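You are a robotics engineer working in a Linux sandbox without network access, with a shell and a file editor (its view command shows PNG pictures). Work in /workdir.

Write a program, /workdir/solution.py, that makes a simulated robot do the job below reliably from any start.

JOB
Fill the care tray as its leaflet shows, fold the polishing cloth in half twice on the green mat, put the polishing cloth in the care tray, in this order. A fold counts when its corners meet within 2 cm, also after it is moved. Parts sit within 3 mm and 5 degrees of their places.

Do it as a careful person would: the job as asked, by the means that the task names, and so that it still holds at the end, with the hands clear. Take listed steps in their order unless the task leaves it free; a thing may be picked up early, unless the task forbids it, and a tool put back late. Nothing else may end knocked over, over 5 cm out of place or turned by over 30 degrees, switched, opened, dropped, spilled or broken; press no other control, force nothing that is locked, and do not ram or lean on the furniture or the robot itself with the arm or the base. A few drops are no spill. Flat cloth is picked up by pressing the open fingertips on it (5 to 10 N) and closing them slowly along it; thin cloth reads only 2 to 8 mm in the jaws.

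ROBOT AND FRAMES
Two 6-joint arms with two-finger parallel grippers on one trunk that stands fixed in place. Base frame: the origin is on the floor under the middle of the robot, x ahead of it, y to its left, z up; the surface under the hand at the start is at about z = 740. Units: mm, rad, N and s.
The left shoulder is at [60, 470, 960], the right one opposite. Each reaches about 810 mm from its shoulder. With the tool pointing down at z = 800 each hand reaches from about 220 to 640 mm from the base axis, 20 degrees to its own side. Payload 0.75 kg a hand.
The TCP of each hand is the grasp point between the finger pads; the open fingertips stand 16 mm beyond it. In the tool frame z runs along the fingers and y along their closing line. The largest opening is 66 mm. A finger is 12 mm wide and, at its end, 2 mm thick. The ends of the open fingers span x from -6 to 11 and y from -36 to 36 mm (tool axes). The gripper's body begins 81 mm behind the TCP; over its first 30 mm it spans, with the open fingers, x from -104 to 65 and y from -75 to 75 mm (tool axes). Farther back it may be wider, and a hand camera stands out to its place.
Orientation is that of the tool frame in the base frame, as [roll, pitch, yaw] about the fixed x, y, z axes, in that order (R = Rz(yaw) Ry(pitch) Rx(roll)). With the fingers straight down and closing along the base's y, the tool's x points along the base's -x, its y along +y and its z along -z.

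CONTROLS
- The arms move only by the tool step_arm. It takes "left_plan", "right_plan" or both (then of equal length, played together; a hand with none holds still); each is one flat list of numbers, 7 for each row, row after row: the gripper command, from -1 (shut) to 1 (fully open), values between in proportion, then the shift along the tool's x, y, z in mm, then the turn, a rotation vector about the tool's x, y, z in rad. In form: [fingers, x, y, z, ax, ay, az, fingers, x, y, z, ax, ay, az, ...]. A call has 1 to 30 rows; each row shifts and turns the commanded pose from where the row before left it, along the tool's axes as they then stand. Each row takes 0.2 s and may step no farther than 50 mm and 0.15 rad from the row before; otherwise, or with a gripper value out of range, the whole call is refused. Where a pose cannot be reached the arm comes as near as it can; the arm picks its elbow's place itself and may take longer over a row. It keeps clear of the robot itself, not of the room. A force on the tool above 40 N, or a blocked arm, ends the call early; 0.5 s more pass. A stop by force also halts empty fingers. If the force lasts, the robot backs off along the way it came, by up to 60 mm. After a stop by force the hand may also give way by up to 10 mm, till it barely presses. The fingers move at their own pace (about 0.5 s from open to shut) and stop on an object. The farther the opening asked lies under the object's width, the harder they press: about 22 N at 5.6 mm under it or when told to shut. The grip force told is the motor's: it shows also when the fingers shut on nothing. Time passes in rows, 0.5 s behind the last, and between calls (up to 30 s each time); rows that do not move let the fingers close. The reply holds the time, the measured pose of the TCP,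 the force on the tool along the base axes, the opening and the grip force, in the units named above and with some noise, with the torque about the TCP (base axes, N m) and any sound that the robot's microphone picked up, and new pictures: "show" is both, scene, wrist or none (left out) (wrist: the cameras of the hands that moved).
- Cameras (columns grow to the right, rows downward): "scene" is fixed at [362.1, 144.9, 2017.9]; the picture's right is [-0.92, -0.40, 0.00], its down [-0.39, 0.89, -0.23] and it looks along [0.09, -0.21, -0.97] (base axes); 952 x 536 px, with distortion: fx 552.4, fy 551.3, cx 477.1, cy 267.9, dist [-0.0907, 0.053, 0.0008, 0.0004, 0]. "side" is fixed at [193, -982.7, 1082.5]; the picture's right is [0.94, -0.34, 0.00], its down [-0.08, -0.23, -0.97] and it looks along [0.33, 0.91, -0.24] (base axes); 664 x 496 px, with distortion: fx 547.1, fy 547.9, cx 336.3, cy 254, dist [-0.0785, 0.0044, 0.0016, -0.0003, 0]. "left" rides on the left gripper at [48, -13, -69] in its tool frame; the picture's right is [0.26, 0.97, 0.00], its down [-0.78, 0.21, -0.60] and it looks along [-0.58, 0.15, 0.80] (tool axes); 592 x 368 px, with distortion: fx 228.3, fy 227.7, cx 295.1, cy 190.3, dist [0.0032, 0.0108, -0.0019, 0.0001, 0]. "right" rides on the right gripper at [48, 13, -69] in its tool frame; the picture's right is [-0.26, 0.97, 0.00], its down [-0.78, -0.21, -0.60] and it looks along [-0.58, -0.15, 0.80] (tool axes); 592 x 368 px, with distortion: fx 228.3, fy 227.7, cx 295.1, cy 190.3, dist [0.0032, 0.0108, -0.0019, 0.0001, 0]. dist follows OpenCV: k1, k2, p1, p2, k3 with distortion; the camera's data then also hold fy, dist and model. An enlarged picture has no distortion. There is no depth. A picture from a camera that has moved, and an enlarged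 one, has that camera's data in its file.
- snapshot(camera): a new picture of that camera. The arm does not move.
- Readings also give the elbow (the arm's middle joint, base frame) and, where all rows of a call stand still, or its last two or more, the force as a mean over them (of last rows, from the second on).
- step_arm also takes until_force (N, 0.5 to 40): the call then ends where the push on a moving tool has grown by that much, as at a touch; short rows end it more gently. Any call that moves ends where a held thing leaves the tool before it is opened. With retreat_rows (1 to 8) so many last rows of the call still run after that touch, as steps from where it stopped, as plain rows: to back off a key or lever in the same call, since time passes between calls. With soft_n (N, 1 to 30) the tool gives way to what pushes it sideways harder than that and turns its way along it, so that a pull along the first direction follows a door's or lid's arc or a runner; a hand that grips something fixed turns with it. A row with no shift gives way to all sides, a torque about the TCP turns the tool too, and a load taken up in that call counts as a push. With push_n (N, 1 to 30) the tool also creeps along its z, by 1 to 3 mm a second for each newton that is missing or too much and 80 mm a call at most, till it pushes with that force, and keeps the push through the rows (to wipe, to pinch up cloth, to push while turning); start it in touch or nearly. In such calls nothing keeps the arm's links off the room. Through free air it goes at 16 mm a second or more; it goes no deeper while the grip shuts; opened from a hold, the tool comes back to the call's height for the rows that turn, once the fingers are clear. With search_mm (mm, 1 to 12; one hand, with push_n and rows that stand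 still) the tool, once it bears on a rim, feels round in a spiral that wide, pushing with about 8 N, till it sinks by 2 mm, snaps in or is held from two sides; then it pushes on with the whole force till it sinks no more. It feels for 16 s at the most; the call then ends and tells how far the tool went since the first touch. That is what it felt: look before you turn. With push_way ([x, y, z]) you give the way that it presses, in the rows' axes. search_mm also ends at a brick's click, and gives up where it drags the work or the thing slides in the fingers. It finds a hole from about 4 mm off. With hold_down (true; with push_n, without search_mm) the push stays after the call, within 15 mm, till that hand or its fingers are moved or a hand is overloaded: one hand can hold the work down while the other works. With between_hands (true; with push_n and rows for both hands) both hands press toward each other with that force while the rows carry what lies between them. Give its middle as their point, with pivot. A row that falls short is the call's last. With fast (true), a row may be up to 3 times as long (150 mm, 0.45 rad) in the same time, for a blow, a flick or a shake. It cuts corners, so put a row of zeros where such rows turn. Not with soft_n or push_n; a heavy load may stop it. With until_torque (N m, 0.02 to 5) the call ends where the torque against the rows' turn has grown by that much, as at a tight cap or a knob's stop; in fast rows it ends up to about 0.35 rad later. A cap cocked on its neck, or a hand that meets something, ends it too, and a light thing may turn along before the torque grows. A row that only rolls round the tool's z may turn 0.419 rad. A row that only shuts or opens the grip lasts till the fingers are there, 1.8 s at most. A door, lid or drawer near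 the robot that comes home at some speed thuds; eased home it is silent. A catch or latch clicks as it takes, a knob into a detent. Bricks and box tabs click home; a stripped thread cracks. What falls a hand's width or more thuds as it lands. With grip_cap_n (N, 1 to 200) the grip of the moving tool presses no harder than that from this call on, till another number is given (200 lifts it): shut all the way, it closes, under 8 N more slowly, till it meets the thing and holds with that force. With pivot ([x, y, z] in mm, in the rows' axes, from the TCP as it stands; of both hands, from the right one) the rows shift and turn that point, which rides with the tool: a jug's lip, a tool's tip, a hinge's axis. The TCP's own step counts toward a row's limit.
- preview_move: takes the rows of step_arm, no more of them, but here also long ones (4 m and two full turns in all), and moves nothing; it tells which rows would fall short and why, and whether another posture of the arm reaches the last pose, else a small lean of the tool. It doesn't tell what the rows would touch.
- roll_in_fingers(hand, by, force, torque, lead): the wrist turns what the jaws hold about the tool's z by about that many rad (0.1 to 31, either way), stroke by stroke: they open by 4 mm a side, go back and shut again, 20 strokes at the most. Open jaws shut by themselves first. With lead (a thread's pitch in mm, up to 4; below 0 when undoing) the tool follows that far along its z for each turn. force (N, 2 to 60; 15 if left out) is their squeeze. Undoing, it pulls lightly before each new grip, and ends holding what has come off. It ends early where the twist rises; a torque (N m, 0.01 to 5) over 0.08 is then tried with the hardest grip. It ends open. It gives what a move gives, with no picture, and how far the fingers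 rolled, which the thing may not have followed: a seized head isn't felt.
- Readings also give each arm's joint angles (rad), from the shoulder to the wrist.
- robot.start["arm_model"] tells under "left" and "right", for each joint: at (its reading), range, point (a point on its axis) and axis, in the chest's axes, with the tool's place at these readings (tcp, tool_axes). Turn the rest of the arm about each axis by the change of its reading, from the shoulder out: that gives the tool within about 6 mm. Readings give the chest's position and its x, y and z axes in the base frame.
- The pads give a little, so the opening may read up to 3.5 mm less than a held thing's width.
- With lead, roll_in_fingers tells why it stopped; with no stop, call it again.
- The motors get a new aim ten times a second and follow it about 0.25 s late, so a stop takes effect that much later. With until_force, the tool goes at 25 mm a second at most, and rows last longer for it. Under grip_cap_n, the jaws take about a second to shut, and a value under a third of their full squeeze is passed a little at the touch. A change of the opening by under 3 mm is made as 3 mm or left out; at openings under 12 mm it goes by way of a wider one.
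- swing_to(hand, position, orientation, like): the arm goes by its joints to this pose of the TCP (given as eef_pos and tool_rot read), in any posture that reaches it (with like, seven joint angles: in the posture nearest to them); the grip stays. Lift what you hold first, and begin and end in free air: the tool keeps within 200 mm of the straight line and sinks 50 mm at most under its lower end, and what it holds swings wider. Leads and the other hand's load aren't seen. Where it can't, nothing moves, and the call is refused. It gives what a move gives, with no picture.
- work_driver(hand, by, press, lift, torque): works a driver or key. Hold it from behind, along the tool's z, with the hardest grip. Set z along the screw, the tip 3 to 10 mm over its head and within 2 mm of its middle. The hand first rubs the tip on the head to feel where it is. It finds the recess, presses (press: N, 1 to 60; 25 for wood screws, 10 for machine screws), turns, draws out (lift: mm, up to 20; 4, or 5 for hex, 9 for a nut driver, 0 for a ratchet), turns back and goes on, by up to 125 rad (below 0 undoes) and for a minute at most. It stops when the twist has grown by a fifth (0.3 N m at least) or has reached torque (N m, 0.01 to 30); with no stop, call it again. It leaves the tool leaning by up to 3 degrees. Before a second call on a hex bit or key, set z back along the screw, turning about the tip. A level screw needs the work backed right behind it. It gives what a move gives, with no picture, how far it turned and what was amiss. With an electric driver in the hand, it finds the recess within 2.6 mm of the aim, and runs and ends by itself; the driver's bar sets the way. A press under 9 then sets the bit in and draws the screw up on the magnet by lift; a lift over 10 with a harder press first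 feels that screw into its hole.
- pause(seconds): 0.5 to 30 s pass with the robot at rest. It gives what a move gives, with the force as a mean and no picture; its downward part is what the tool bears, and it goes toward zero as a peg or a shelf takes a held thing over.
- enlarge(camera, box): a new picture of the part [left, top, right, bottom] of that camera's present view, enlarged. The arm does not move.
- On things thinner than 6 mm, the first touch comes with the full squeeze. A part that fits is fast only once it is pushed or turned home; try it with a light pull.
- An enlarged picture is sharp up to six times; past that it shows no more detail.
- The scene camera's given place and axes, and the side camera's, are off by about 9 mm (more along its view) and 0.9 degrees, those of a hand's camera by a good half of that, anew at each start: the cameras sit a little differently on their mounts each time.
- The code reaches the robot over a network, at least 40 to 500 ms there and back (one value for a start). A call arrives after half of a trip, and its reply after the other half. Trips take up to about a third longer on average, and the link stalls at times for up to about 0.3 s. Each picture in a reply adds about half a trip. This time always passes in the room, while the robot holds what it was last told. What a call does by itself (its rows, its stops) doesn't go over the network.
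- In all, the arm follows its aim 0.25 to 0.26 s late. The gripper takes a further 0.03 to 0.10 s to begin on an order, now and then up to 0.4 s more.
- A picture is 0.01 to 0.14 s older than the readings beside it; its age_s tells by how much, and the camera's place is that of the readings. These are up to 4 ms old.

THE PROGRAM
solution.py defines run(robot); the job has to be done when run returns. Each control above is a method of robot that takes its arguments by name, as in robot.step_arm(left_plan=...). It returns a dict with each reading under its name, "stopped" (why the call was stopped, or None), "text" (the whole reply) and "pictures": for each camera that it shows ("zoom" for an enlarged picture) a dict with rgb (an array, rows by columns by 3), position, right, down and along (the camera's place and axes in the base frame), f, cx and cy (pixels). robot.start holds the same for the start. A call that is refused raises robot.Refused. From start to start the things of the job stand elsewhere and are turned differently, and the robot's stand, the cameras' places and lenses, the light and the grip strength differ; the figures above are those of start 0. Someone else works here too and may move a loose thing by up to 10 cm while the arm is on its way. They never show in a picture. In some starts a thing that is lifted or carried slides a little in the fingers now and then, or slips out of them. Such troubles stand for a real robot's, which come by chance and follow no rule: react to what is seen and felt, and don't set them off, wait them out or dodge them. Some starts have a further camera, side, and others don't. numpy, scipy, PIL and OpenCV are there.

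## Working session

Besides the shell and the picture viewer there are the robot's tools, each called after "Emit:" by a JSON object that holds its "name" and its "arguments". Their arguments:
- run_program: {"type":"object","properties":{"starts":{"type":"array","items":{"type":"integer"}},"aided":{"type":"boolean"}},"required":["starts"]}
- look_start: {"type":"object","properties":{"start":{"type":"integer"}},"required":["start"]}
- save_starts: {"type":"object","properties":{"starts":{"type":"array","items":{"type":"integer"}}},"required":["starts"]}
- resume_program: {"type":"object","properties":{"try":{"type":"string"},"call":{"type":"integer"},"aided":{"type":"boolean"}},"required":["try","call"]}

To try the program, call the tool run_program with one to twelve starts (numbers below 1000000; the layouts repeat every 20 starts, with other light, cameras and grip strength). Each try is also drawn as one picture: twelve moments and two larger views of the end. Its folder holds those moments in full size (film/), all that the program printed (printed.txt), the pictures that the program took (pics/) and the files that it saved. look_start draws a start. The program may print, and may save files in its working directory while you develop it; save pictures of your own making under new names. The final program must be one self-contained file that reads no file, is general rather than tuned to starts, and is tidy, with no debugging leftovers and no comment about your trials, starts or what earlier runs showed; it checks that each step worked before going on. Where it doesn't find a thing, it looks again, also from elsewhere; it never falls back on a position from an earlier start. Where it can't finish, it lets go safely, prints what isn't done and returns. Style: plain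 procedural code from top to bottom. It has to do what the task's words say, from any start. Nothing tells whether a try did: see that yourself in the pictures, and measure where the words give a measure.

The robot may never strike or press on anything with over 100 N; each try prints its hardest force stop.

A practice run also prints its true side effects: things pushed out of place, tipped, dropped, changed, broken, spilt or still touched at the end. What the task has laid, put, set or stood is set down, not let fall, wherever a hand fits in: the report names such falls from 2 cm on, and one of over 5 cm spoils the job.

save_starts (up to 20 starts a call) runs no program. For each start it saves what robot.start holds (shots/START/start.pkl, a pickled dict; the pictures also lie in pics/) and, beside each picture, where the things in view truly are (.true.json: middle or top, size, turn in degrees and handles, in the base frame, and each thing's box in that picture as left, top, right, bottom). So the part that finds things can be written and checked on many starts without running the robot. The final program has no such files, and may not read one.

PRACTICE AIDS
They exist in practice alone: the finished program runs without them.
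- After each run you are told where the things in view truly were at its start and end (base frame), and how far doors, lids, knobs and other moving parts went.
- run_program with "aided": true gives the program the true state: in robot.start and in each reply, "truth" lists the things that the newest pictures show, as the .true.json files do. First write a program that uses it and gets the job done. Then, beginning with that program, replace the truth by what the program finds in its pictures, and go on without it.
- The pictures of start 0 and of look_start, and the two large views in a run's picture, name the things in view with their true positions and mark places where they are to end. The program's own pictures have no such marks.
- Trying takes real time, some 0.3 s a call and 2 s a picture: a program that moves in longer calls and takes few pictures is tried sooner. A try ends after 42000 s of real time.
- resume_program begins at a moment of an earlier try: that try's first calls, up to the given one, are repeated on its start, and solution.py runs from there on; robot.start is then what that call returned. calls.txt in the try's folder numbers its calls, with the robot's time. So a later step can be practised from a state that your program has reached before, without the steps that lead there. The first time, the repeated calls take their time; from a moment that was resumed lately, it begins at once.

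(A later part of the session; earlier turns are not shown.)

```bash
cd /workdir && ls && cat s6_cloth.py
```

```text
__pycache__
a1.py
a2.py
a3.py
a4.py
a5.py
a6.py
a7.py
build.sh
c1.py
c10.py
c11.py
c2.py
c3.py
c4.py
c5.py
c6.py
c7.py
c8.py
c9.py
cx.py
d1.py
d10.py
d11.py
d12.py
d13.py
d14.py
d15.py
d16.py
d17.py
d18.py
d19.py
d2.py
d20.py
d21.py
d3.py
d4.py
d5.py
d6.py
d7.py
d8.py
d9.py
dd.py
devhook.py
dv.py
e1.py
e2.py
e3.py
exp_common.py
last.sh
montage.py
nn.sh
old_drag.txt
old_s6_055.txt
old_s6_058.txt
old_s6_062.txt
p1.py
p2.py
p3.py
pics
q1.py
q2.py
q3.py
q4.py
q5.py
q6.py
replay.py
runs
s0_head.py
s1_arm.py
s2_eye.py
s3_survey.py
s4_parts_eye.py
s5_parts.py
s6_cloth.py
shots
side.sh
solution.py
start0
sv.sh
t1.py
t2.py
t3.py
t4.py
v
zz.sh
# ---------------------------------------------------------------- seeing the cloth

def cloth_points(w, view, middle, half, step):
    """The points of a level grid that the cloth covers in this picture."""
    grid = ground_grid(middle, half, step, bench_z(w) + CLOTH_TOP)
    patch = ndimage.binary_opening(is_yellow(colours_at(view, grid)), np.ones((3, 3)))
    return grid[ndimage.binary_fill_holes(largest_patch(ndimage.binary_closing(patch, iterations=round(5 / step))))]


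def see_cloth(w):
    """The corners of the cloth's outline (near left, near right, far right, far left), and its area."""
    for hand in HANDS:
        park(w, hand)
    points = cloth_points(w, look(w, "scene"), mat_pose(w)[:3, 3], (350, 600), 3)
    if len(points) < 300:
        raise Setback("the cloth was not found")
    middle, half = (points.min(0) + points.max(0)) / 2, np.ptp(points, axis=0)[:2] / 2 + 25
    points = cloth_points(w, look(w, "scene", ground_grid(middle, half, 20, middle[2]).reshape(-1, 3)), middle, half, 0.7)
    yaw = wrap(np.radians(cv2.minAreaRect(points[:, :2].astype(np.float32))[2]), np.pi / 2)
    corners = np.array([points[(points @ heading(yaw + np.radians(angle))).argmax()] for angle in (135, -135, -45, 45)])
    note('   cloth', carry(np.linalg.inv(mat_pose(w)), corners)[:, :2].round().astype(int).tolist(), 'area', round(len(points) * 0.49 / 100))
    return corners, points


def on_outline(points, spot, inward):
    """This spot, moved along `inward` onto the mat at the cloth's outermost edge."""
    near = points[np.abs((points - spot) @ np.cross(UP, inward)) < 10]
    return spot + inward * ((near - spot) @ inward).min() + UP * (MAT_TOP - CLOTH_TOP)


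# ---------------------------------------------------------------- gripping the cloth

def can_follow(w, hand, poses, gap):
    """Whether the arm can pass through these poses with the hand's body clear of everything."""
    points = hand_points(gap)
    body = points[points[:, 2] < -20]
    way = [nudged(a, difference(b, a) * share) for a, b in zip(poses, poses[1:]) for share in np.linspace(0, 1, 2 + int(np.linalg.norm(difference(b, a)[:3]) / 15))]
    return (within_reach(w, hand, poses[0]) and all(reach_to_spare(w, hand, pose, True) > 12 for pose in way)
            and all(room_around(w, carry(pose, body)) > 7 for pose in way[::2]))


def pressing(w, hand, force):
    """The options for pressing down, and a little toward the shoulder, or the soft arm would skid outward."""
    pose = true_pose(w, hand)
    way = unit(-UP - 0.45 * heading(bearing(pose[:3, 3] - w.arms[hand].shoulder))) @ pose[:3, :3]
    return dict(push_n=force, push_way=[float(value) for value in way])


def land(w, hand, pose, opening):
    """Bring the open fingertips down on this pose till they touch."""
    w.arms[hand].gap = opening
    travel(w, hand, shifted(pose, UP * 18))
    for attempt in range(3):
        glide(w, {hand: [shifted(pose, UP * 7)]}, 4)
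        miss = carry(np.linalg.inv(pose), true_pose(w, hand)[:3, 3] - UP * 7)
        if np.abs(miss[:2]).max() < 2.5 or attempt == 2:
            break
        glide(w, {hand: [shifted(pose, UP * 35), shifted(pose, UP * 18)]}, 8)
    glide(w, {hand: [shifted(pose, -UP * 5)]}, 3, until_force=4)


def shut_on_cloth(w, hand):
    """Ease the push, so that the fingers can slide, and shut them."""
    arm = w.arms[hand]
    set_gap(w, {hand: [arm.gap] * 3 + [0, 0]}, **pressing(w, hand, 1.0))
    if w.reading[hand + "_finger_force"] < 10:
        note('   weak', w.reading[hand + "_finger_gap"], w.reading[hand + "_finger_force"])
        set_gap(w, {hand: [w.reading[hand + "_finger_gap"] + 4.5, 0, 0]})
    note('   shut', w.reading[hand + "_finger_gap"], round(w.reading[hand + '_finger_force']))
    if w.reading[hand + "_finger_gap"] < 1.2:
        set_gap(w, {hand: [30, 30]})
        raise Setback(f"the {hand} hand did not get the cloth")
    arm.load = w.reading[hand + "_finger_gap"]


def pinch(w, hand, pose, opening):
    """Press the open fingertips on flat cloth and close them slowly along it."""
    land(w, hand, pose, opening)
    gaps = closing(opening, 14)
    play(w, {hand: [true_pose(w, hand)] * len(gaps)}, {hand: gaps}, **pressing(w, hand, 9.0))
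    shut_on_cloth(w, hand)


def fingertips(w, hand, inward):
    """The outer and the inner fingertip."""
    tips = carry(true_pose(w, hand), [(0, side * w.reading[hand + "_finger_gap"] / 2, 0) for side in (1, -1)])
    return tips[np.argsort(tips @ inward)]


def rocked(pin, inward, axes, gap, climb):
    """The pose with the inner fingertip at `pin`, and by `climb` higher than the outer one."""
    tilt = turn(np.cross(inward, UP) * np.arcsin(climb / gap))
    return frame(pin - tilt @ inward * gap / 2, tilt @ axes)


def closing(first, last):
    """Openings from the first to the last, in steps that the gripper does not leave out."""
    return np.linspace(first, last, 1 + int((first - last) / 3.3))


def rock(w, hand, inward, gaps, climbs, force):
    """While pressing, close toward the inner fingertip and keep it that much above the outer one."""
    outer, inner = fingertips(w, hand, inward)
    level = turn(np.cross(UP, inward) * np.arcsin(unit(inner - outer)[2])) @ true_pose(w, hand)[:3, :3]
    steps = [(w.arms[hand].gap, inner[2] - outer[2]), *zip(gaps, climbs)]
    track = [rocked(np.r_[inner[:2], outer[2] + climb], inward, level, gap, climb) for gap, climb in steps]
    play(w, {hand: track}, {hand: [gap for gap, _ in steps]}, **pressing(w, hand, force))


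def scoop_pose(edge, inward, axes, layers, opening):
    """The pose in which a scoop at this point of the lowest layer's edge begins."""
    return rocked(edge + inward * (SCOOP_DEPTH + 6) + UP * LAYER * layers, inward, axes, opening, LAYER * layers)


def scoop(w, hand, first, inward, layers, opening):
    """Take all layers at their edge, and lift it a little.

    The outer fingertip slides along the mat and pushes them even. Then the inner one pins them,
    so that they rise into a ridge, and comes off again before the fingers shut on that."""
    land(w, hand, first, opening)
    thick, gaps = LAYER * layers, closing(opening, SCOOP_DEPTH)
    u0 = first[:3, 3] @ inward + opening / 2 - SCOOP_DEPTH - 6
    where = lambda tag: note('  ', tag, (fingertips(w, hand, inward) @ inward - u0).round(1), (fingertips(w, hand, inward)[:, 2] - bench_z(w) - MAT_TOP).round(1), w.reading[hand + '_force'], w.reading[hand + '_finger_gap']) or _close(w, hand)
    where('landed')
    rock(w, hand, inward, [*gaps, SCOOP_DEPTH], [thick + 2.5] * (len(gaps) + 1), 1.5)
    where('jog')
    gaps = [SCOOP_DEPTH] * 2 + list(closing(SCOOP_DEPTH, 14.6)) + [14.6]
    rock(w, hand, inward, gaps, [thick] * (len(gaps) - 3) + [thick + lift for lift in (1.2, 2.5, 2.5)], 6.0)
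    where('swept')
    shut_on_cloth(w, hand)
    _close(w, hand)
    glide(w, {hand: [shifted(true_pose(w, hand), UP * 15 + inward * 4)]}, 8)
    note('   lifted', w.reading[hand + '_finger_gap'], round(w.reading[hand + '_finger_force']))


def release(w, hands, opening, back):
    """Open the fingers only a little, so that the layers stay, and draw them back along themselves."""
    set_gap(w, {hand: np.linspace(12, opening, 4) for hand in hands})
    glide(w, {hand: [shifted(true_pose(w, hand), back(true_pose(w, hand)))] for hand in hands}, 12)


# ---------------------------------------------------------------- folding

def first_way(w, hand, grip, half, offset):
    """The price of the least leaning poses by which a hand takes its end of the middle line to the front, and these."""
    side = SIDE[hand]
    for price, first, last in sorted((abs(first - 20) + abs(last - 20) + abs(first - last), first, last)
                                     for first in range(16, 45, 4) for last in range(4, 29, 4)):
        poses = [mat_pose(w) @ frame(offset + (x, side * (half - ease), z), turn([0, -np.radians(tilt), 0]) @ hand_axes(
            -side * np.pi / 2, np.radians(np.interp(x, (-60, 10), (last, first))))) for x, z, tilt, ease in FIRST_FOLD]
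        poses = [grip @ frame(0, turn([0, np.radians(first), 0]))] + poses[:-1] + [poses[-2] @ frame(UP * -45), poses[-1]]
        if can_follow(w, hand, poses, 30):
            return price, poses
    return np.inf, None


def plan_first_fold(w, corners):
    """Each hand's poses for the first fold, placed so that the later steps are within reach too."""
    middles = {"left": corners[[0, 3]].mean(0), "right": corners[[1, 2]].mean(0)}
    across, leftward = unit(middles["left"] - middles["right"]), mat_pose(w)[:3, 1]
    size = np.linalg.norm(corners[[0, 1]] - corners[[3, 2]], axis=1).mean()
    grips = {hand: frame(middles[hand] - side * PINCH_INSET * across, hand_axes(bearing(-side * across))) for hand, side in SIDE.items()}
    best = (np.inf, None)
    for shift in (10, 20, 0, -10):
        offset = np.array([max(0, NEAREST_CREASE - w.state[0] - FIRST_FOLD[-2][0]), shift, 0])
        middle = carry(mat_pose(w), offset + (FIRST_FOLD[-2][0] + 56, 0, MAT_TOP))
        later = second_way(w, middle + leftward * 144, -leftward, 288)[0] + stowing_way(w, middle - leftward * 144, leftward, 0, 52)[0]
        if 2 * np.degrees(later) < best[0]:
            ways = {hand: first_way(w, hand, grips[hand], size / 2 - PINCH_INSET + 5, offset) for hand in HANDS}
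            price = 2 * np.degrees(later) + sum(price for price, _ in ways.values()) + abs(shift - 14) / 2
            note('   plan', offset, np.degrees(later).round(), [price for price, _ in ways.values()])
            best = min(best, (price, {hand: poses for hand, (_, poses) in ways.items()}), key=lambda plan: plan[0])
    if best[1] is None:
        raise Stuck("the cloth is out of reach")
    return best[1]


def fold_first(w):
    """Pinch both ends of the middle line, lift till the halves hang together, and lay them down toward the robot."""
    corners, points = see_cloth(w)
    ways = plan_first_fold(w, corners)
    for hand in HANDS:
        for opening in (37.0, 41.0, 46.0):
            try:
                pinch(w, hand, ways[hand][0], opening)
                break
            except Setback:
                note('   pinch failed', opening)
    glide(w, {hand: [shifted(true_pose(w, hand), UP * 90), ways[hand][1]] for hand in HANDS}, 15)
    note('   hang', np.linalg.norm((true_pose(w, 'left') - true_pose(w, 'right'))[:3, 3]).round(1), [w.reading[h + k] for h in HANDS for k in ('_finger_gap', '_finger_force')])
    _hang(w)
    glide(w, {hand: ways[hand][1:6] for hand in HANDS}, 12)
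    glide(w, {hand: ways[hand][6:7] for hand in HANDS})
    set_gap(w, {hand: np.linspace(8, 22, 4) for hand in HANDS})
    glide(w, {hand: [true_pose(w, hand) @ frame(UP * -45), ways[hand][-1]] for hand in HANDS}, 15)


def second_way(w, edge, inward, length):
    """The hand that can carry this edge of the strip over to the other one with the least lean, and its poses."""
    yaw = bearing(inward) + np.pi / 2
    steps = [(45, 40, 0.15), (85, 78, 0.35), (135, 105, 0.55), (190, 72, 0.8), (length - getattr(w, 'short', 46), 18, 1)]
    for lean in np.radians([0, 6, 12, 18, 24, 30, 38]):
        for hand, tilt in (("left", 24), ("right", 24), ("left", 32)):
            poses = [scoop_pose(edge, inward, hand_axes(yaw, lean), 2, 50)] + [
                frame(edge + along * inward + UP * z, hand_axes(yaw, lean, -np.radians(tilt) * share)) for along, z, share in steps]
            if can_follow(w, hand, poses, 50):
                return lean, hand, poses
    return np.inf, None, None


def fold_second(w):
    """Scoop up the middle of the left edge, both layers, and carry it over to the right one."""
    corners, points = see_cloth(w)
    _judge(w, 'FOLD1')
    inward = unit(corners[2] - corners[3])
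    edge = on_outline(points, corners[[0, 3]].mean(0), inward)
    length = 2 * (corners[[2, 3]].mean(0) - edge) @ inward
    lean, hand, poses = second_way(w, edge, inward, length)
    if hand is None:
        raise Stuck("the folded cloth is out of reach")
    note('fold 2:', hand, 'lean', np.degrees(lean).round(), 'tilt', np.degrees(np.arcsin(poses[-1][2, 1])).round(), 'length', round(length))
    w.lower_edge = on_outline(points, corners[[1, 2]].mean(0), -inward), -inward
    scoop(w, hand, poses[0], inward, 2, 50)
    along_edge = np.cross(UP, inward)
    poses = [shifted(pose, (true_pose(w, hand) - poses[0])[:3, 3] @ along_edge * along_edge) for pose in poses[1:]]
    glide(w, {hand: poses}, 12)
    note('   laid', (true_pose(w, hand) - poses[-1])[:3, 3].round(), w.reading[hand + '_finger_gap'])
    _film(w, hand)
    release(w, [hand], 32, lambda pose: UP * 70)


def stowing_way(w, edge, inward, aside, opening):
    """The least lean with which the right hand can take the folded cloth to the bay, and its poses."""
    yaw = bearing(inward) - np.pi / 2
    lifts = [(45, 45, 12), (65, 100, 15), (60, 160, 15)]
    steps = [(55, 160, 15), (58, 112, 17), (26, 76, 20), (-12, 50, 22), (-42, 32, 22), (-40, 11, 22)]
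    for lean in np.radians([0, 6, 12, 18, 24, 30, 38]):
        poses = [scoop_pose(edge, inward, hand_axes(yaw, lean), 4, opening)] + [
            frame(edge + along * inward + UP * z, hand_axes(yaw, lean, np.radians(tilt))) for along, z, tilt in lifts] + [
            tray_pose(w) @ frame((BAY_MIDDLE[0] + aside, y, TRAY_FLOOR + z), hand_axes(0, lean, np.radians(tilt))) for y, z, tilt in steps]
        if can_follow(w, "right", poses, opening):
            return lean, poses
    return np.inf, None


def stow_cloth(w):
    """Scoop up all four layers at their open side, let them hang over the bay and lay them down in it."""
    corners, points = see_cloth(w)
    _judge(w, 'FOLD2')
    follow_tray(w)
    edge, inward = w.lower_edge
    overhang = (edge - on_outline(points, edge, inward)) @ inward
    opening = min(OPEN, 50 + max(0, overhang))
    lean, poses = stowing_way(w, edge, inward, (edge - corners.mean(0)) @ np.cross(inward, UP), opening)
    if poses is None:
        raise Stuck("the folded cloth is out of reach")
    note('carry: lean', np.degrees(lean).round(), 'overhang', overhang.round(1))
    hand = "right"
    scoop(w, hand, poses[0], inward, 4, opening)
    glide(w, {hand: poses[1:5]}, 15); _film(w, hand)
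    note('   over', w.reading[hand + '_finger_gap'])
    glide(w, {hand: poses[5:]}, 10); _film(w, hand)
    release(w, [hand], 32, lambda pose: -60 * pose[:3, 2])
    see_cloth(w)
    _judge(w, 'BAY')
```

```bash
cd /workdir && cat s0_head.py s1_arm.py
```

```text
"""Fill the care tray, fold the polishing cloth twice and lay it in the tray.

Lengths are in mm. A pose is a 4 x 4 matrix in the base frame. A hand's pose is that of its
tip frame: the tool's axes, with the origin midway between the two fingertips.
"""
import re
from types import SimpleNamespace

import cv2
import numpy as np
from scipy import ndimage
from scipy.spatial.transform import Rotation

HANDS = ("left", "right")
SIDE = {"left": 1, "right": -1}
UP = np.array([0.0, 0.0, 1.0])
ANY_TURN = np.radians(np.arange(0, 360, 15))

# The robot.
TIP = np.array([3.8, 0.0, 16.0])            # the tip frame's origin, from the TCP
OPEN = 66.0
TRUNK_FRONT = 186.0                         # a wrist has to stay ahead of this
HAND_BODY = [((-30, 30), (-75, 75), (-97, -108)), ((38, 66), (-32, 32), (-76, -100)), ((-110, -30), (-40, 40), (-112, -123))]
MOVING_JOINTS = [0, 1, 3, 4, 5, 6]
FRICTION = np.radians([0.14, 0.05, 0.42, 0.18, 0.22, 0.18])     # how far a joint trails its aim,
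LOAD_FRICTION = np.radians([0.0, 0.48, 0.0, 0.0, 0.0, 0.0])     # how much more for a lever of 300 mm,
DROOP = np.radians([0.0, 0.62, 0.53, 0.4, 0.4, 0.0])            # and its sag for that lever

# The bench. Heights count from the bench top, places in the tray from the tray's middle.
BENCH_Z = 740.0
MAT_HALF, MAT_TOP, CLOTH_TOP = (175.0, 180.0), 2.0, 3.6
TRAY_HALF, TRAY_TOP, TRAY_FLOOR, TRAY_WALL = (165.0, 106.0), 30.0, 4.0, 6.0
INSERT_TOP, INSERT_END, HOLE_DEPTH = 22.0, -48.0, 16.0
BAY_MIDDLE = (56.0, 0.0)
CLEARANCE = 0.7
PINCH_INSET = 22.0                          # how far inside its side edges the flat cloth is pinched
LAYER = 0.7                                 # the thickness of a layer of cloth under a fingertip
SCOOP_DEPTH = 35.0                          # how far inside its edge the cloth is pinned for a scoop
NEAREST_CREASE = 348.0                      # the first crease lies at least that far ahead of the robot
FIRST_FOLD = [(10, 155, 0, 0), (0, 125, 10, 0), (-60, 75, 30, 0), (-110, 30, 40, 0), (-145, 12, 40, 0), (-145, 12, 40, 4), (-150, 130, 0, -10)]

# The parts, in the leaflet's order. Round ones are stacks of (colour, from height, to height,
# lower radius, upper radius); the sticks are boxes. "hole" is the place shown on the leaflet,
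# "width" what goes into that hole, and "grips" the heights at which the fingertips may hold.
PARTS = {
    "polish tin": dict(hole=(-121, 66), width=50, height=36, grips=(31,), stack=[
        ("green", 0, 26, 25, 25), ("grey", 26, 35, 25.5, 25.5), ("white", 35, 35.1, 25.5, 25.5)]),
    "wax brush": dict(hole=(-136, 4), width=24, height=82, grips=(34, 50), stack=[
        ("wood", 0, 30, 10.8, 12), ("wood", 30, 44, 12, 11), ("grey", 44, 56, 11, 11),
        ("black", 56, 76, 10, 13.3), ("black", 76, 82, 13.3, 10.5)]),
    "oil bottle": dict(hole=(-73, 20), width=32, height=88.4, grips=(42, 54), stack=[
        ("amber", 0, 3, 14.5, 16), ("amber", 3, 60, 16, 16), ("amber", 60, 72, 16, 9.5),
        ("white", 72, 87.4, 9.7, 9.7), ("white", 87.4, 88.4, 9.7, 8.7)]),
    "beech pen": dict(hole=(-69, -35), width=16, height=96, grips=(48, 74), stack=[
        ("labelled", 0, 62, 8, 8), ("beech", 62, 94.5, 8.5, 8.5), ("beech", 94.5, 96, 8.5, 7.6)]),
    "white pen": dict(hole=(-69, -80), width=16, height=96, grips=(48, 74), stack=[
        ("labelled", 0, 62, 8, 8), ("white", 62, 94.5, 8.5, 8.5), ("white", 94.5, 96, 8.5, 7.6)]),
    "beech stick": dict(hole=(-124, -36), box=(8, 12), width=24, height=60, grips=(40, 51), colour="beech"),
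    "white stick": dict(hole=(-124, -80), box=(8, 12), width=24, height=60, grips=(40, 51), colour="white"),
}
STAND = dict(box=(20, 60), height=22, colour="wood")

# Colours as (brightness, red over green, blue over green) in logs, against the mat, and their spread.
COLOURS = {
    "white": ((0.38, 0.24, 0.07), (0.2, 0.05, 0.06)), "beech": ((0.16, 0.56, -0.19), (0.26, 0.085, 0.08)),
    "amber": ((-0.25, 0.64, -0.25), (0.2, 0.11, 0.18)), "wood": ((0.1, 0.4, -0.17), (0.26, 0.045, 0.06)),
    "black": ((-0.36, 0.32, 0.05), (0.25, 0.05, 0.06)), "green": ((-0.28, -0.11, -0.05), (0.18, 0.1, 0.07)),
}

# Where the unknowns lie in the vector that the pictures refine.
MAT, TRAY, SCENE = slice(0, 4), slice(4, 7), slice(7, 13)
ARM = {"left": slice(13, 37), "right": slice(37, 61)}
UNKNOWNS = 61
SLACK_SPREAD = np.r_[[0.5] * 3, np.radians([0.12] * 3)]


class Stuck(Exception):
    """The job cannot go on."""


class Setback(Exception):
    """A step did not work: lift the hands, look again and repeat it."""


# ---------------------------------------------------------------- geometry

def turn(vector):
    return cv2.Rodrigues(np.asarray(vector, float))[0]


def turn_of(matrix):
    return Rotation.from_matrix(matrix).as_rotvec()


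def frame(place, axes=None):
    pose = np.eye(4)
    pose[:3, 3] = place
    if axes is not None:
        pose[:3, :3] = axes
    return pose


def carry(pose, points):
    return np.asarray(points, float) @ pose[:3, :3].T + pose[:3, 3]


def shifted(pose, shift):
    return frame(pose[:3, 3] + shift, pose[:3, :3])


def nudged(pose, twist):
    return frame(pose[:3, 3] + twist[:3], turn(twist[3:]) @ pose[:3, :3])


def difference(pose, start):
    return np.r_[pose[:3, 3] - start[:3, 3], turn_of(pose[:3, :3] @ start[:3, :3].T)]


def heading(angle):
    return np.array([np.cos(angle), np.sin(angle), 0.0])


def bearing(vector):
    return np.arctan2(vector[1], vector[0])


def wrap(angle, period=2 * np.pi):
    return (angle + period / 2) % period - period / 2


def unit(vectors):
    return vectors / (np.linalg.norm(vectors, axis=-1, keepdims=True) + 1e-12)


def squared_up(matrix):
    u, _, v = np.linalg.svd(matrix)
    return u @ v


def hand_axes(yaw, lean=0.0, side_lean=0.0):
    """Fingers down, the camera looking toward yaw; a lean swings the fingertips that way."""
    return turn(UP * yaw) @ turn([side_lean, 0, 0]) @ turn([0, -lean, 0]) @ np.diag([-1.0, 1.0, -1.0])


# ---------------------------------------------------------------- the arms

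def make_arm(start, hand):
    model = start["arm_model"][hand]
    chest = frame(start["chest position"], squared_up(np.array(start["chest axes"]).T))
    tool = chest @ frame(model["tcp"], squared_up(np.array(model["tool_axes"]).T))
    points = carry(chest, model["point"])[MOVING_JOINTS]
    return SimpleNamespace(
        at=np.array(model["at"])[MOVING_JOINTS], limits=np.array(model["range"])[MOVING_JOINTS],
        points=points, axes=unit(np.array(model["axis"])[MOVING_JOINTS] @ chest[:3, :3].T),
        tip=tool @ frame(TIP), shoulder=points[1], lead=np.zeros(6), gap=OPEN, lens=None, last_look=None,
        holds=None, held=None, load=0.0)


def chain(arm, joints):
    """The tip's pose at these joint angles, with each joint's point and axis."""
    pose, points, axes = np.eye(4), [], []
    for point, axis, angle in zip(arm.points, arm.axes, joints - arm.at):
        points.append(carry(pose, point))
        axes.append(pose[:3, :3] @ axis)
        rotation = turn(axis * angle)
        pose = pose @ frame(point - rotation @ point, rotation)
    return pose @ arm.tip, np.array(points), np.array(axes)


def joint_twists(pose, points, axes):
    return np.vstack([np.cross(axes, pose[:3, 3] - points).T, axes.T])


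def levers(pose, points, axes):
    """The lever of the weight about each joint, in units of 300 mm."""
    weights = np.array([points[4]] * 3 + [pose[:3, 3]] * 3)
    return (np.cross(weights - points, -UP) * axes).sum(1) / 300


def solve_joints(arm, goal, joints, true_pose=None):
    scale = np.array([1, 1, 1, 200, 200, 200.0])
    for _ in range(25):
        pose, points, axes = chain(arm, joints)
        error = difference(goal, true_pose(joints) if true_pose else pose) * scale
        if np.abs(error).max() < 0.01:
            break
        twists = joint_twists(pose, points, axes) * scale[:, None]
        step = np.linalg.solve(twists.T @ twists + 25 * np.eye(6), twists.T @ error)
        joints = joints + step * min(1, 0.4 / np.abs(step).max())
    return joints


def read_pose(w, hand):
    axes = Rotation.from_euler("xyz", w.reading[hand + "_tool_rot"]).as_matrix()
    return frame(w.reading[hand + "_eef_pos"], axes) @ frame(TIP)


def read_joints(w, hand):
    return solve_joints(w.arms[hand], read_pose(w, hand), np.array(w.reading[hand + "_joint angles"])[MOVING_JOINTS])


def true_pose(w, hand, joints=None):
    """Where the tip really is at these readings, by the errors that the pictures have shown."""
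    arm, errors = w.arms[hand], w.state[ARM[hand]]
    joints = read_joints(w, hand) if joints is None else joints
    bend = np.r_[0, errors[6:8], 0, errors[8], 0] * levers(*chain(arm, joints))
    pose = shifted(chain(arm, joints + errors[:6] + bend)[0], errors[9:12])
    return nudged(pose @ nudged(np.eye(4), errors[12:18]), errors[18:24])


def error_twists(w, hand, joints):
    """How the tip's true pose changes with each of that arm's errors."""
    pose, points, axes = chain(w.arms[hand], joints)
    twists = joint_twists(pose, points, axes)
    bends = (twists * levers(pose, points, axes))[:, [1, 2, 4]]
    return np.hstack([twists, bends, np.eye(6)[:, :3], np.kron(np.eye(2), pose[:3, :3]), np.eye(6)])


def reach_to_spare(w, hand, pose, twisted=False):
    """How far the arm is from being stretched out at this pose; -1 if its wrist could not take it.

    The forearm may roll by more than a right angle only if `twisted` allows it."""
    arm = w.arms[hand]
    upper, fore, tool = np.linalg.norm(np.diff(np.vstack([arm.points[[1, 2, 4]], arm.tip[:3, 3]]), axis=0), axis=1)
    to_wrist = pose[:3, 3] - tool * pose[:3, 2] - arm.shoulder
    span, out = np.linalg.norm(to_wrist), heading(bearing(to_wrist))
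    if not 190 < span < upper + fore or to_wrist @ out < 150 or to_wrist[0] + arm.shoulder[0] < TRUNK_FRONT:
        return -1
    slope = np.arcsin(to_wrist[2] / span) - np.arccos((span ** 2 + fore ** 2 - upper ** 2) / (2 * span * fore))
    forearm = out * np.cos(slope) + UP * np.sin(slope)
    hinge, bend = unit(np.cross(forearm, pose[:3, 2])), np.arccos(forearm @ pose[:3, 2])
    least_bend, least_hinge = (0.2, -0.9) if twisted else (0.3, 0)
    fits = least_bend < bend < 1.9 and hinge @ np.cross(UP, out) > least_hinge and hinge @ pose[:3, 1] > -0.88
    return upper + fore - span if fits else -1


def within_reach(w, hand, pose):
    return reach_to_spare(w, hand, pose) > 12


def call(w, control, **arguments):
    reply = getattr(w.robot, control)(**arguments)
    if "left_eef_pos" in reply:
        w.reading = reply
    return reply


def aim_of(arm, joints, lead):
    """The TCP pose to ask for so that the soft joints come to rest at these angles."""
    return chain(arm, joints + lead - DROOP * levers(*chain(arm, joints)))[0] @ frame(-TIP)


def friction(arm, joints):
    return FRICTION + LOAD_FRICTION * np.abs(levers(*chain(arm, joints)))


def joints_for(w, hand, pose, near):
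    return solve_joints(w.arms[hand], pose, near, lambda angles: true_pose(w, hand, angles))


def plan_rows(w, hand, poses, gaps, presses):
    """Rows that lead the tip through these true poses; for each, the joints' aim and their run one way.

    In free air each joint is aimed ahead by its friction. A pressing hand would only skid from that."""
    arm, joints, rows, states = w.arms[hand], read_joints(w, hand), [], []
    lead, run = arm.lead, np.zeros(6)
    aim = aim_of(arm, joints, lead)
    for pose, gap in zip(poses, gaps):
        following = joints_for(w, hand, pose, joints)
        change, band = following - joints, friction(arm, following)
        lead = lead if presses else np.clip(lead + 3 * change, -band, band)
        run = np.where(run * change < 0, change, run + change)
        step = np.linalg.inv(aim) @ aim_of(arm, following, lead)
        shift, rotation = step[:3, 3], turn_of(step[:3, :3])
        share = min(1, 49 / (np.linalg.norm(shift) + 1e-9), 0.148 / (np.linalg.norm(rotation) + 1e-9))
        rows += [float(value) for value in (2 * gap / OPEN - 1, *(shift * share), *(rotation * share))]
        aim, joints = aim @ frame(shift * share, turn(rotation * share)), following
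        states.append((joints + lead, run, float(gap)))
    return rows, states


def note_lead(w, hand, aimed, run):
    """A joint that has been running trails its aim by its friction; one that stuck, by what is read."""
    joints = read_joints(w, hand)
    band = friction(w.arms[hand], joints)
    stuck = np.clip(aimed - joints, -1.5 * band, 1.5 * band)
    w.arms[hand].lead = np.where(np.abs(run) > 0.7 * band + np.radians(0.3), np.sign(run) * band, stuck)


def check_grip(w, hand):
    arm = w.arms[hand]
    if w.reading[hand + "_finger_gap"] < 0.4 * arm.load:
        name, arm.holds, arm.load = arm.holds, None, 0.0
        if name:
            w.parts[name] = frame([*(true_pose(w, hand) @ arm.held)[:2, 3], bench_z(w)])
        raise Setback(f"the {name or 'cloth'} slipped out of the {hand} hand")


def play(w, tracks, gaps=None, **options):
    """Move through the poses of each hand's track, one a row. Returns whether a touch ended the move.

    A call that presses begins with a few still rows, in which the push builds up."""
    count, done, presses = len(next(iter(tracks.values()))), 0, "push_n" in options
    gaps = {hand: np.broadcast_to((gaps or {}).get(hand, w.arms[hand].gap), count) for hand in tracks}
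    while done < count:
        size = count - done if count - done <= 30 else min(30, (count - done + 1) // 2)
        rows = ([done] * 4 * presses + list(range(done, done + size)))[:30]
        plans = {hand: plan_rows(w, hand, [tracks[hand][k] for k in rows], gaps[hand][rows], presses) for hand in tracks}
        reply = call(w, "step_arm", show="none", **{hand + "_plan": plans[hand][0] for hand in plans}, **options)
        stopped, short = reply["stopped"], re.search(r"out of reach.*?row (\d+)", reply["text"])
        row = re.search(r"row (\d+)", stopped or "") or short
        if short: note('   !! short', len(w.robot.log), reply['text'][short.start():][:140])
        last = int(np.clip(int(row[1]) if row else len(rows), 1, len(rows))) - 1
        for hand, (_, states) in plans.items():
            aimed, run, w.arms[hand].gap = states[last]
            note_lead(w, hand, aimed, run)
        for hand in tracks:
            check_grip(w, hand)
        if stopped and "left the tool" not in stopped and not presses:
            if "until_force" in options:
                return True
            raise Setback(stopped)
        done = rows[last] + 1
        if short and done == count and any(np.linalg.norm((true_pose(w, hand) - tracks[hand][-1])[:3, 3]) > 15 for hand in tracks):
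            raise Setback("a pose was out of reach")
    return False


def glide(w, paths, stride=30.0, gaps=None, **options):
    """Go along straight pieces through each hand's list of poses, easing in and out."""
    paths = {hand: [true_pose(w, hand)] + list(poses) for hand, poses in paths.items()}
    steps = {hand: [difference(b, a) for a, b in zip(poses, poses[1:])] for hand, poses in paths.items()}
    lengths = np.max([[max(np.linalg.norm(step[:3]) / stride, np.linalg.norm(step[3:]) / 0.1, 1e-6) for step in own]
                      for own in steps.values()], axis=0)
    marks = np.r_[0, np.cumsum(lengths)]
    pace = np.ones(int(np.ceil(marks[-1])) + (2 if marks[-1] > 1.5 else 0))
    pace[[0, -1]] = 0.4
    along = np.cumsum(pace) / pace.sum() * marks[-1]
    pieces = np.clip(np.searchsorted(marks, along) - 1, 0, len(lengths) - 1)
    tracks = {hand: [nudged(paths[hand][k], steps[hand][k] * (s - marks[k]) / lengths[k]) for k, s in zip(pieces, along)]
              for hand in paths}
    return play(w, tracks, gaps, **options)


def set_gap(w, gaps, **options):
    """Take each hand's fingers through its list of openings, one a row, while the arms stand still."""
    plans = {hand + "_plan": [float(value) for gap in series for value in (2 * gap / OPEN - 1, 0, 0, 0, 0, 0, 0)]
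             for hand, series in gaps.items()}
    if call(w, "step_arm", show="none", **plans, **options)["stopped"]:
        call(w, "step_arm", show="none", **{name: plan[-7:] * 3 for name, plan in plans.items()})
    for hand, series in gaps.items():
        w.arms[hand].gap, w.arms[hand].load = float(series[-1]), 0.0


def park_pose(w, hand):
    return frame(w.arms[hand].shoulder + [200, 110 * SIDE[hand], 30], hand_axes(0.0))
```

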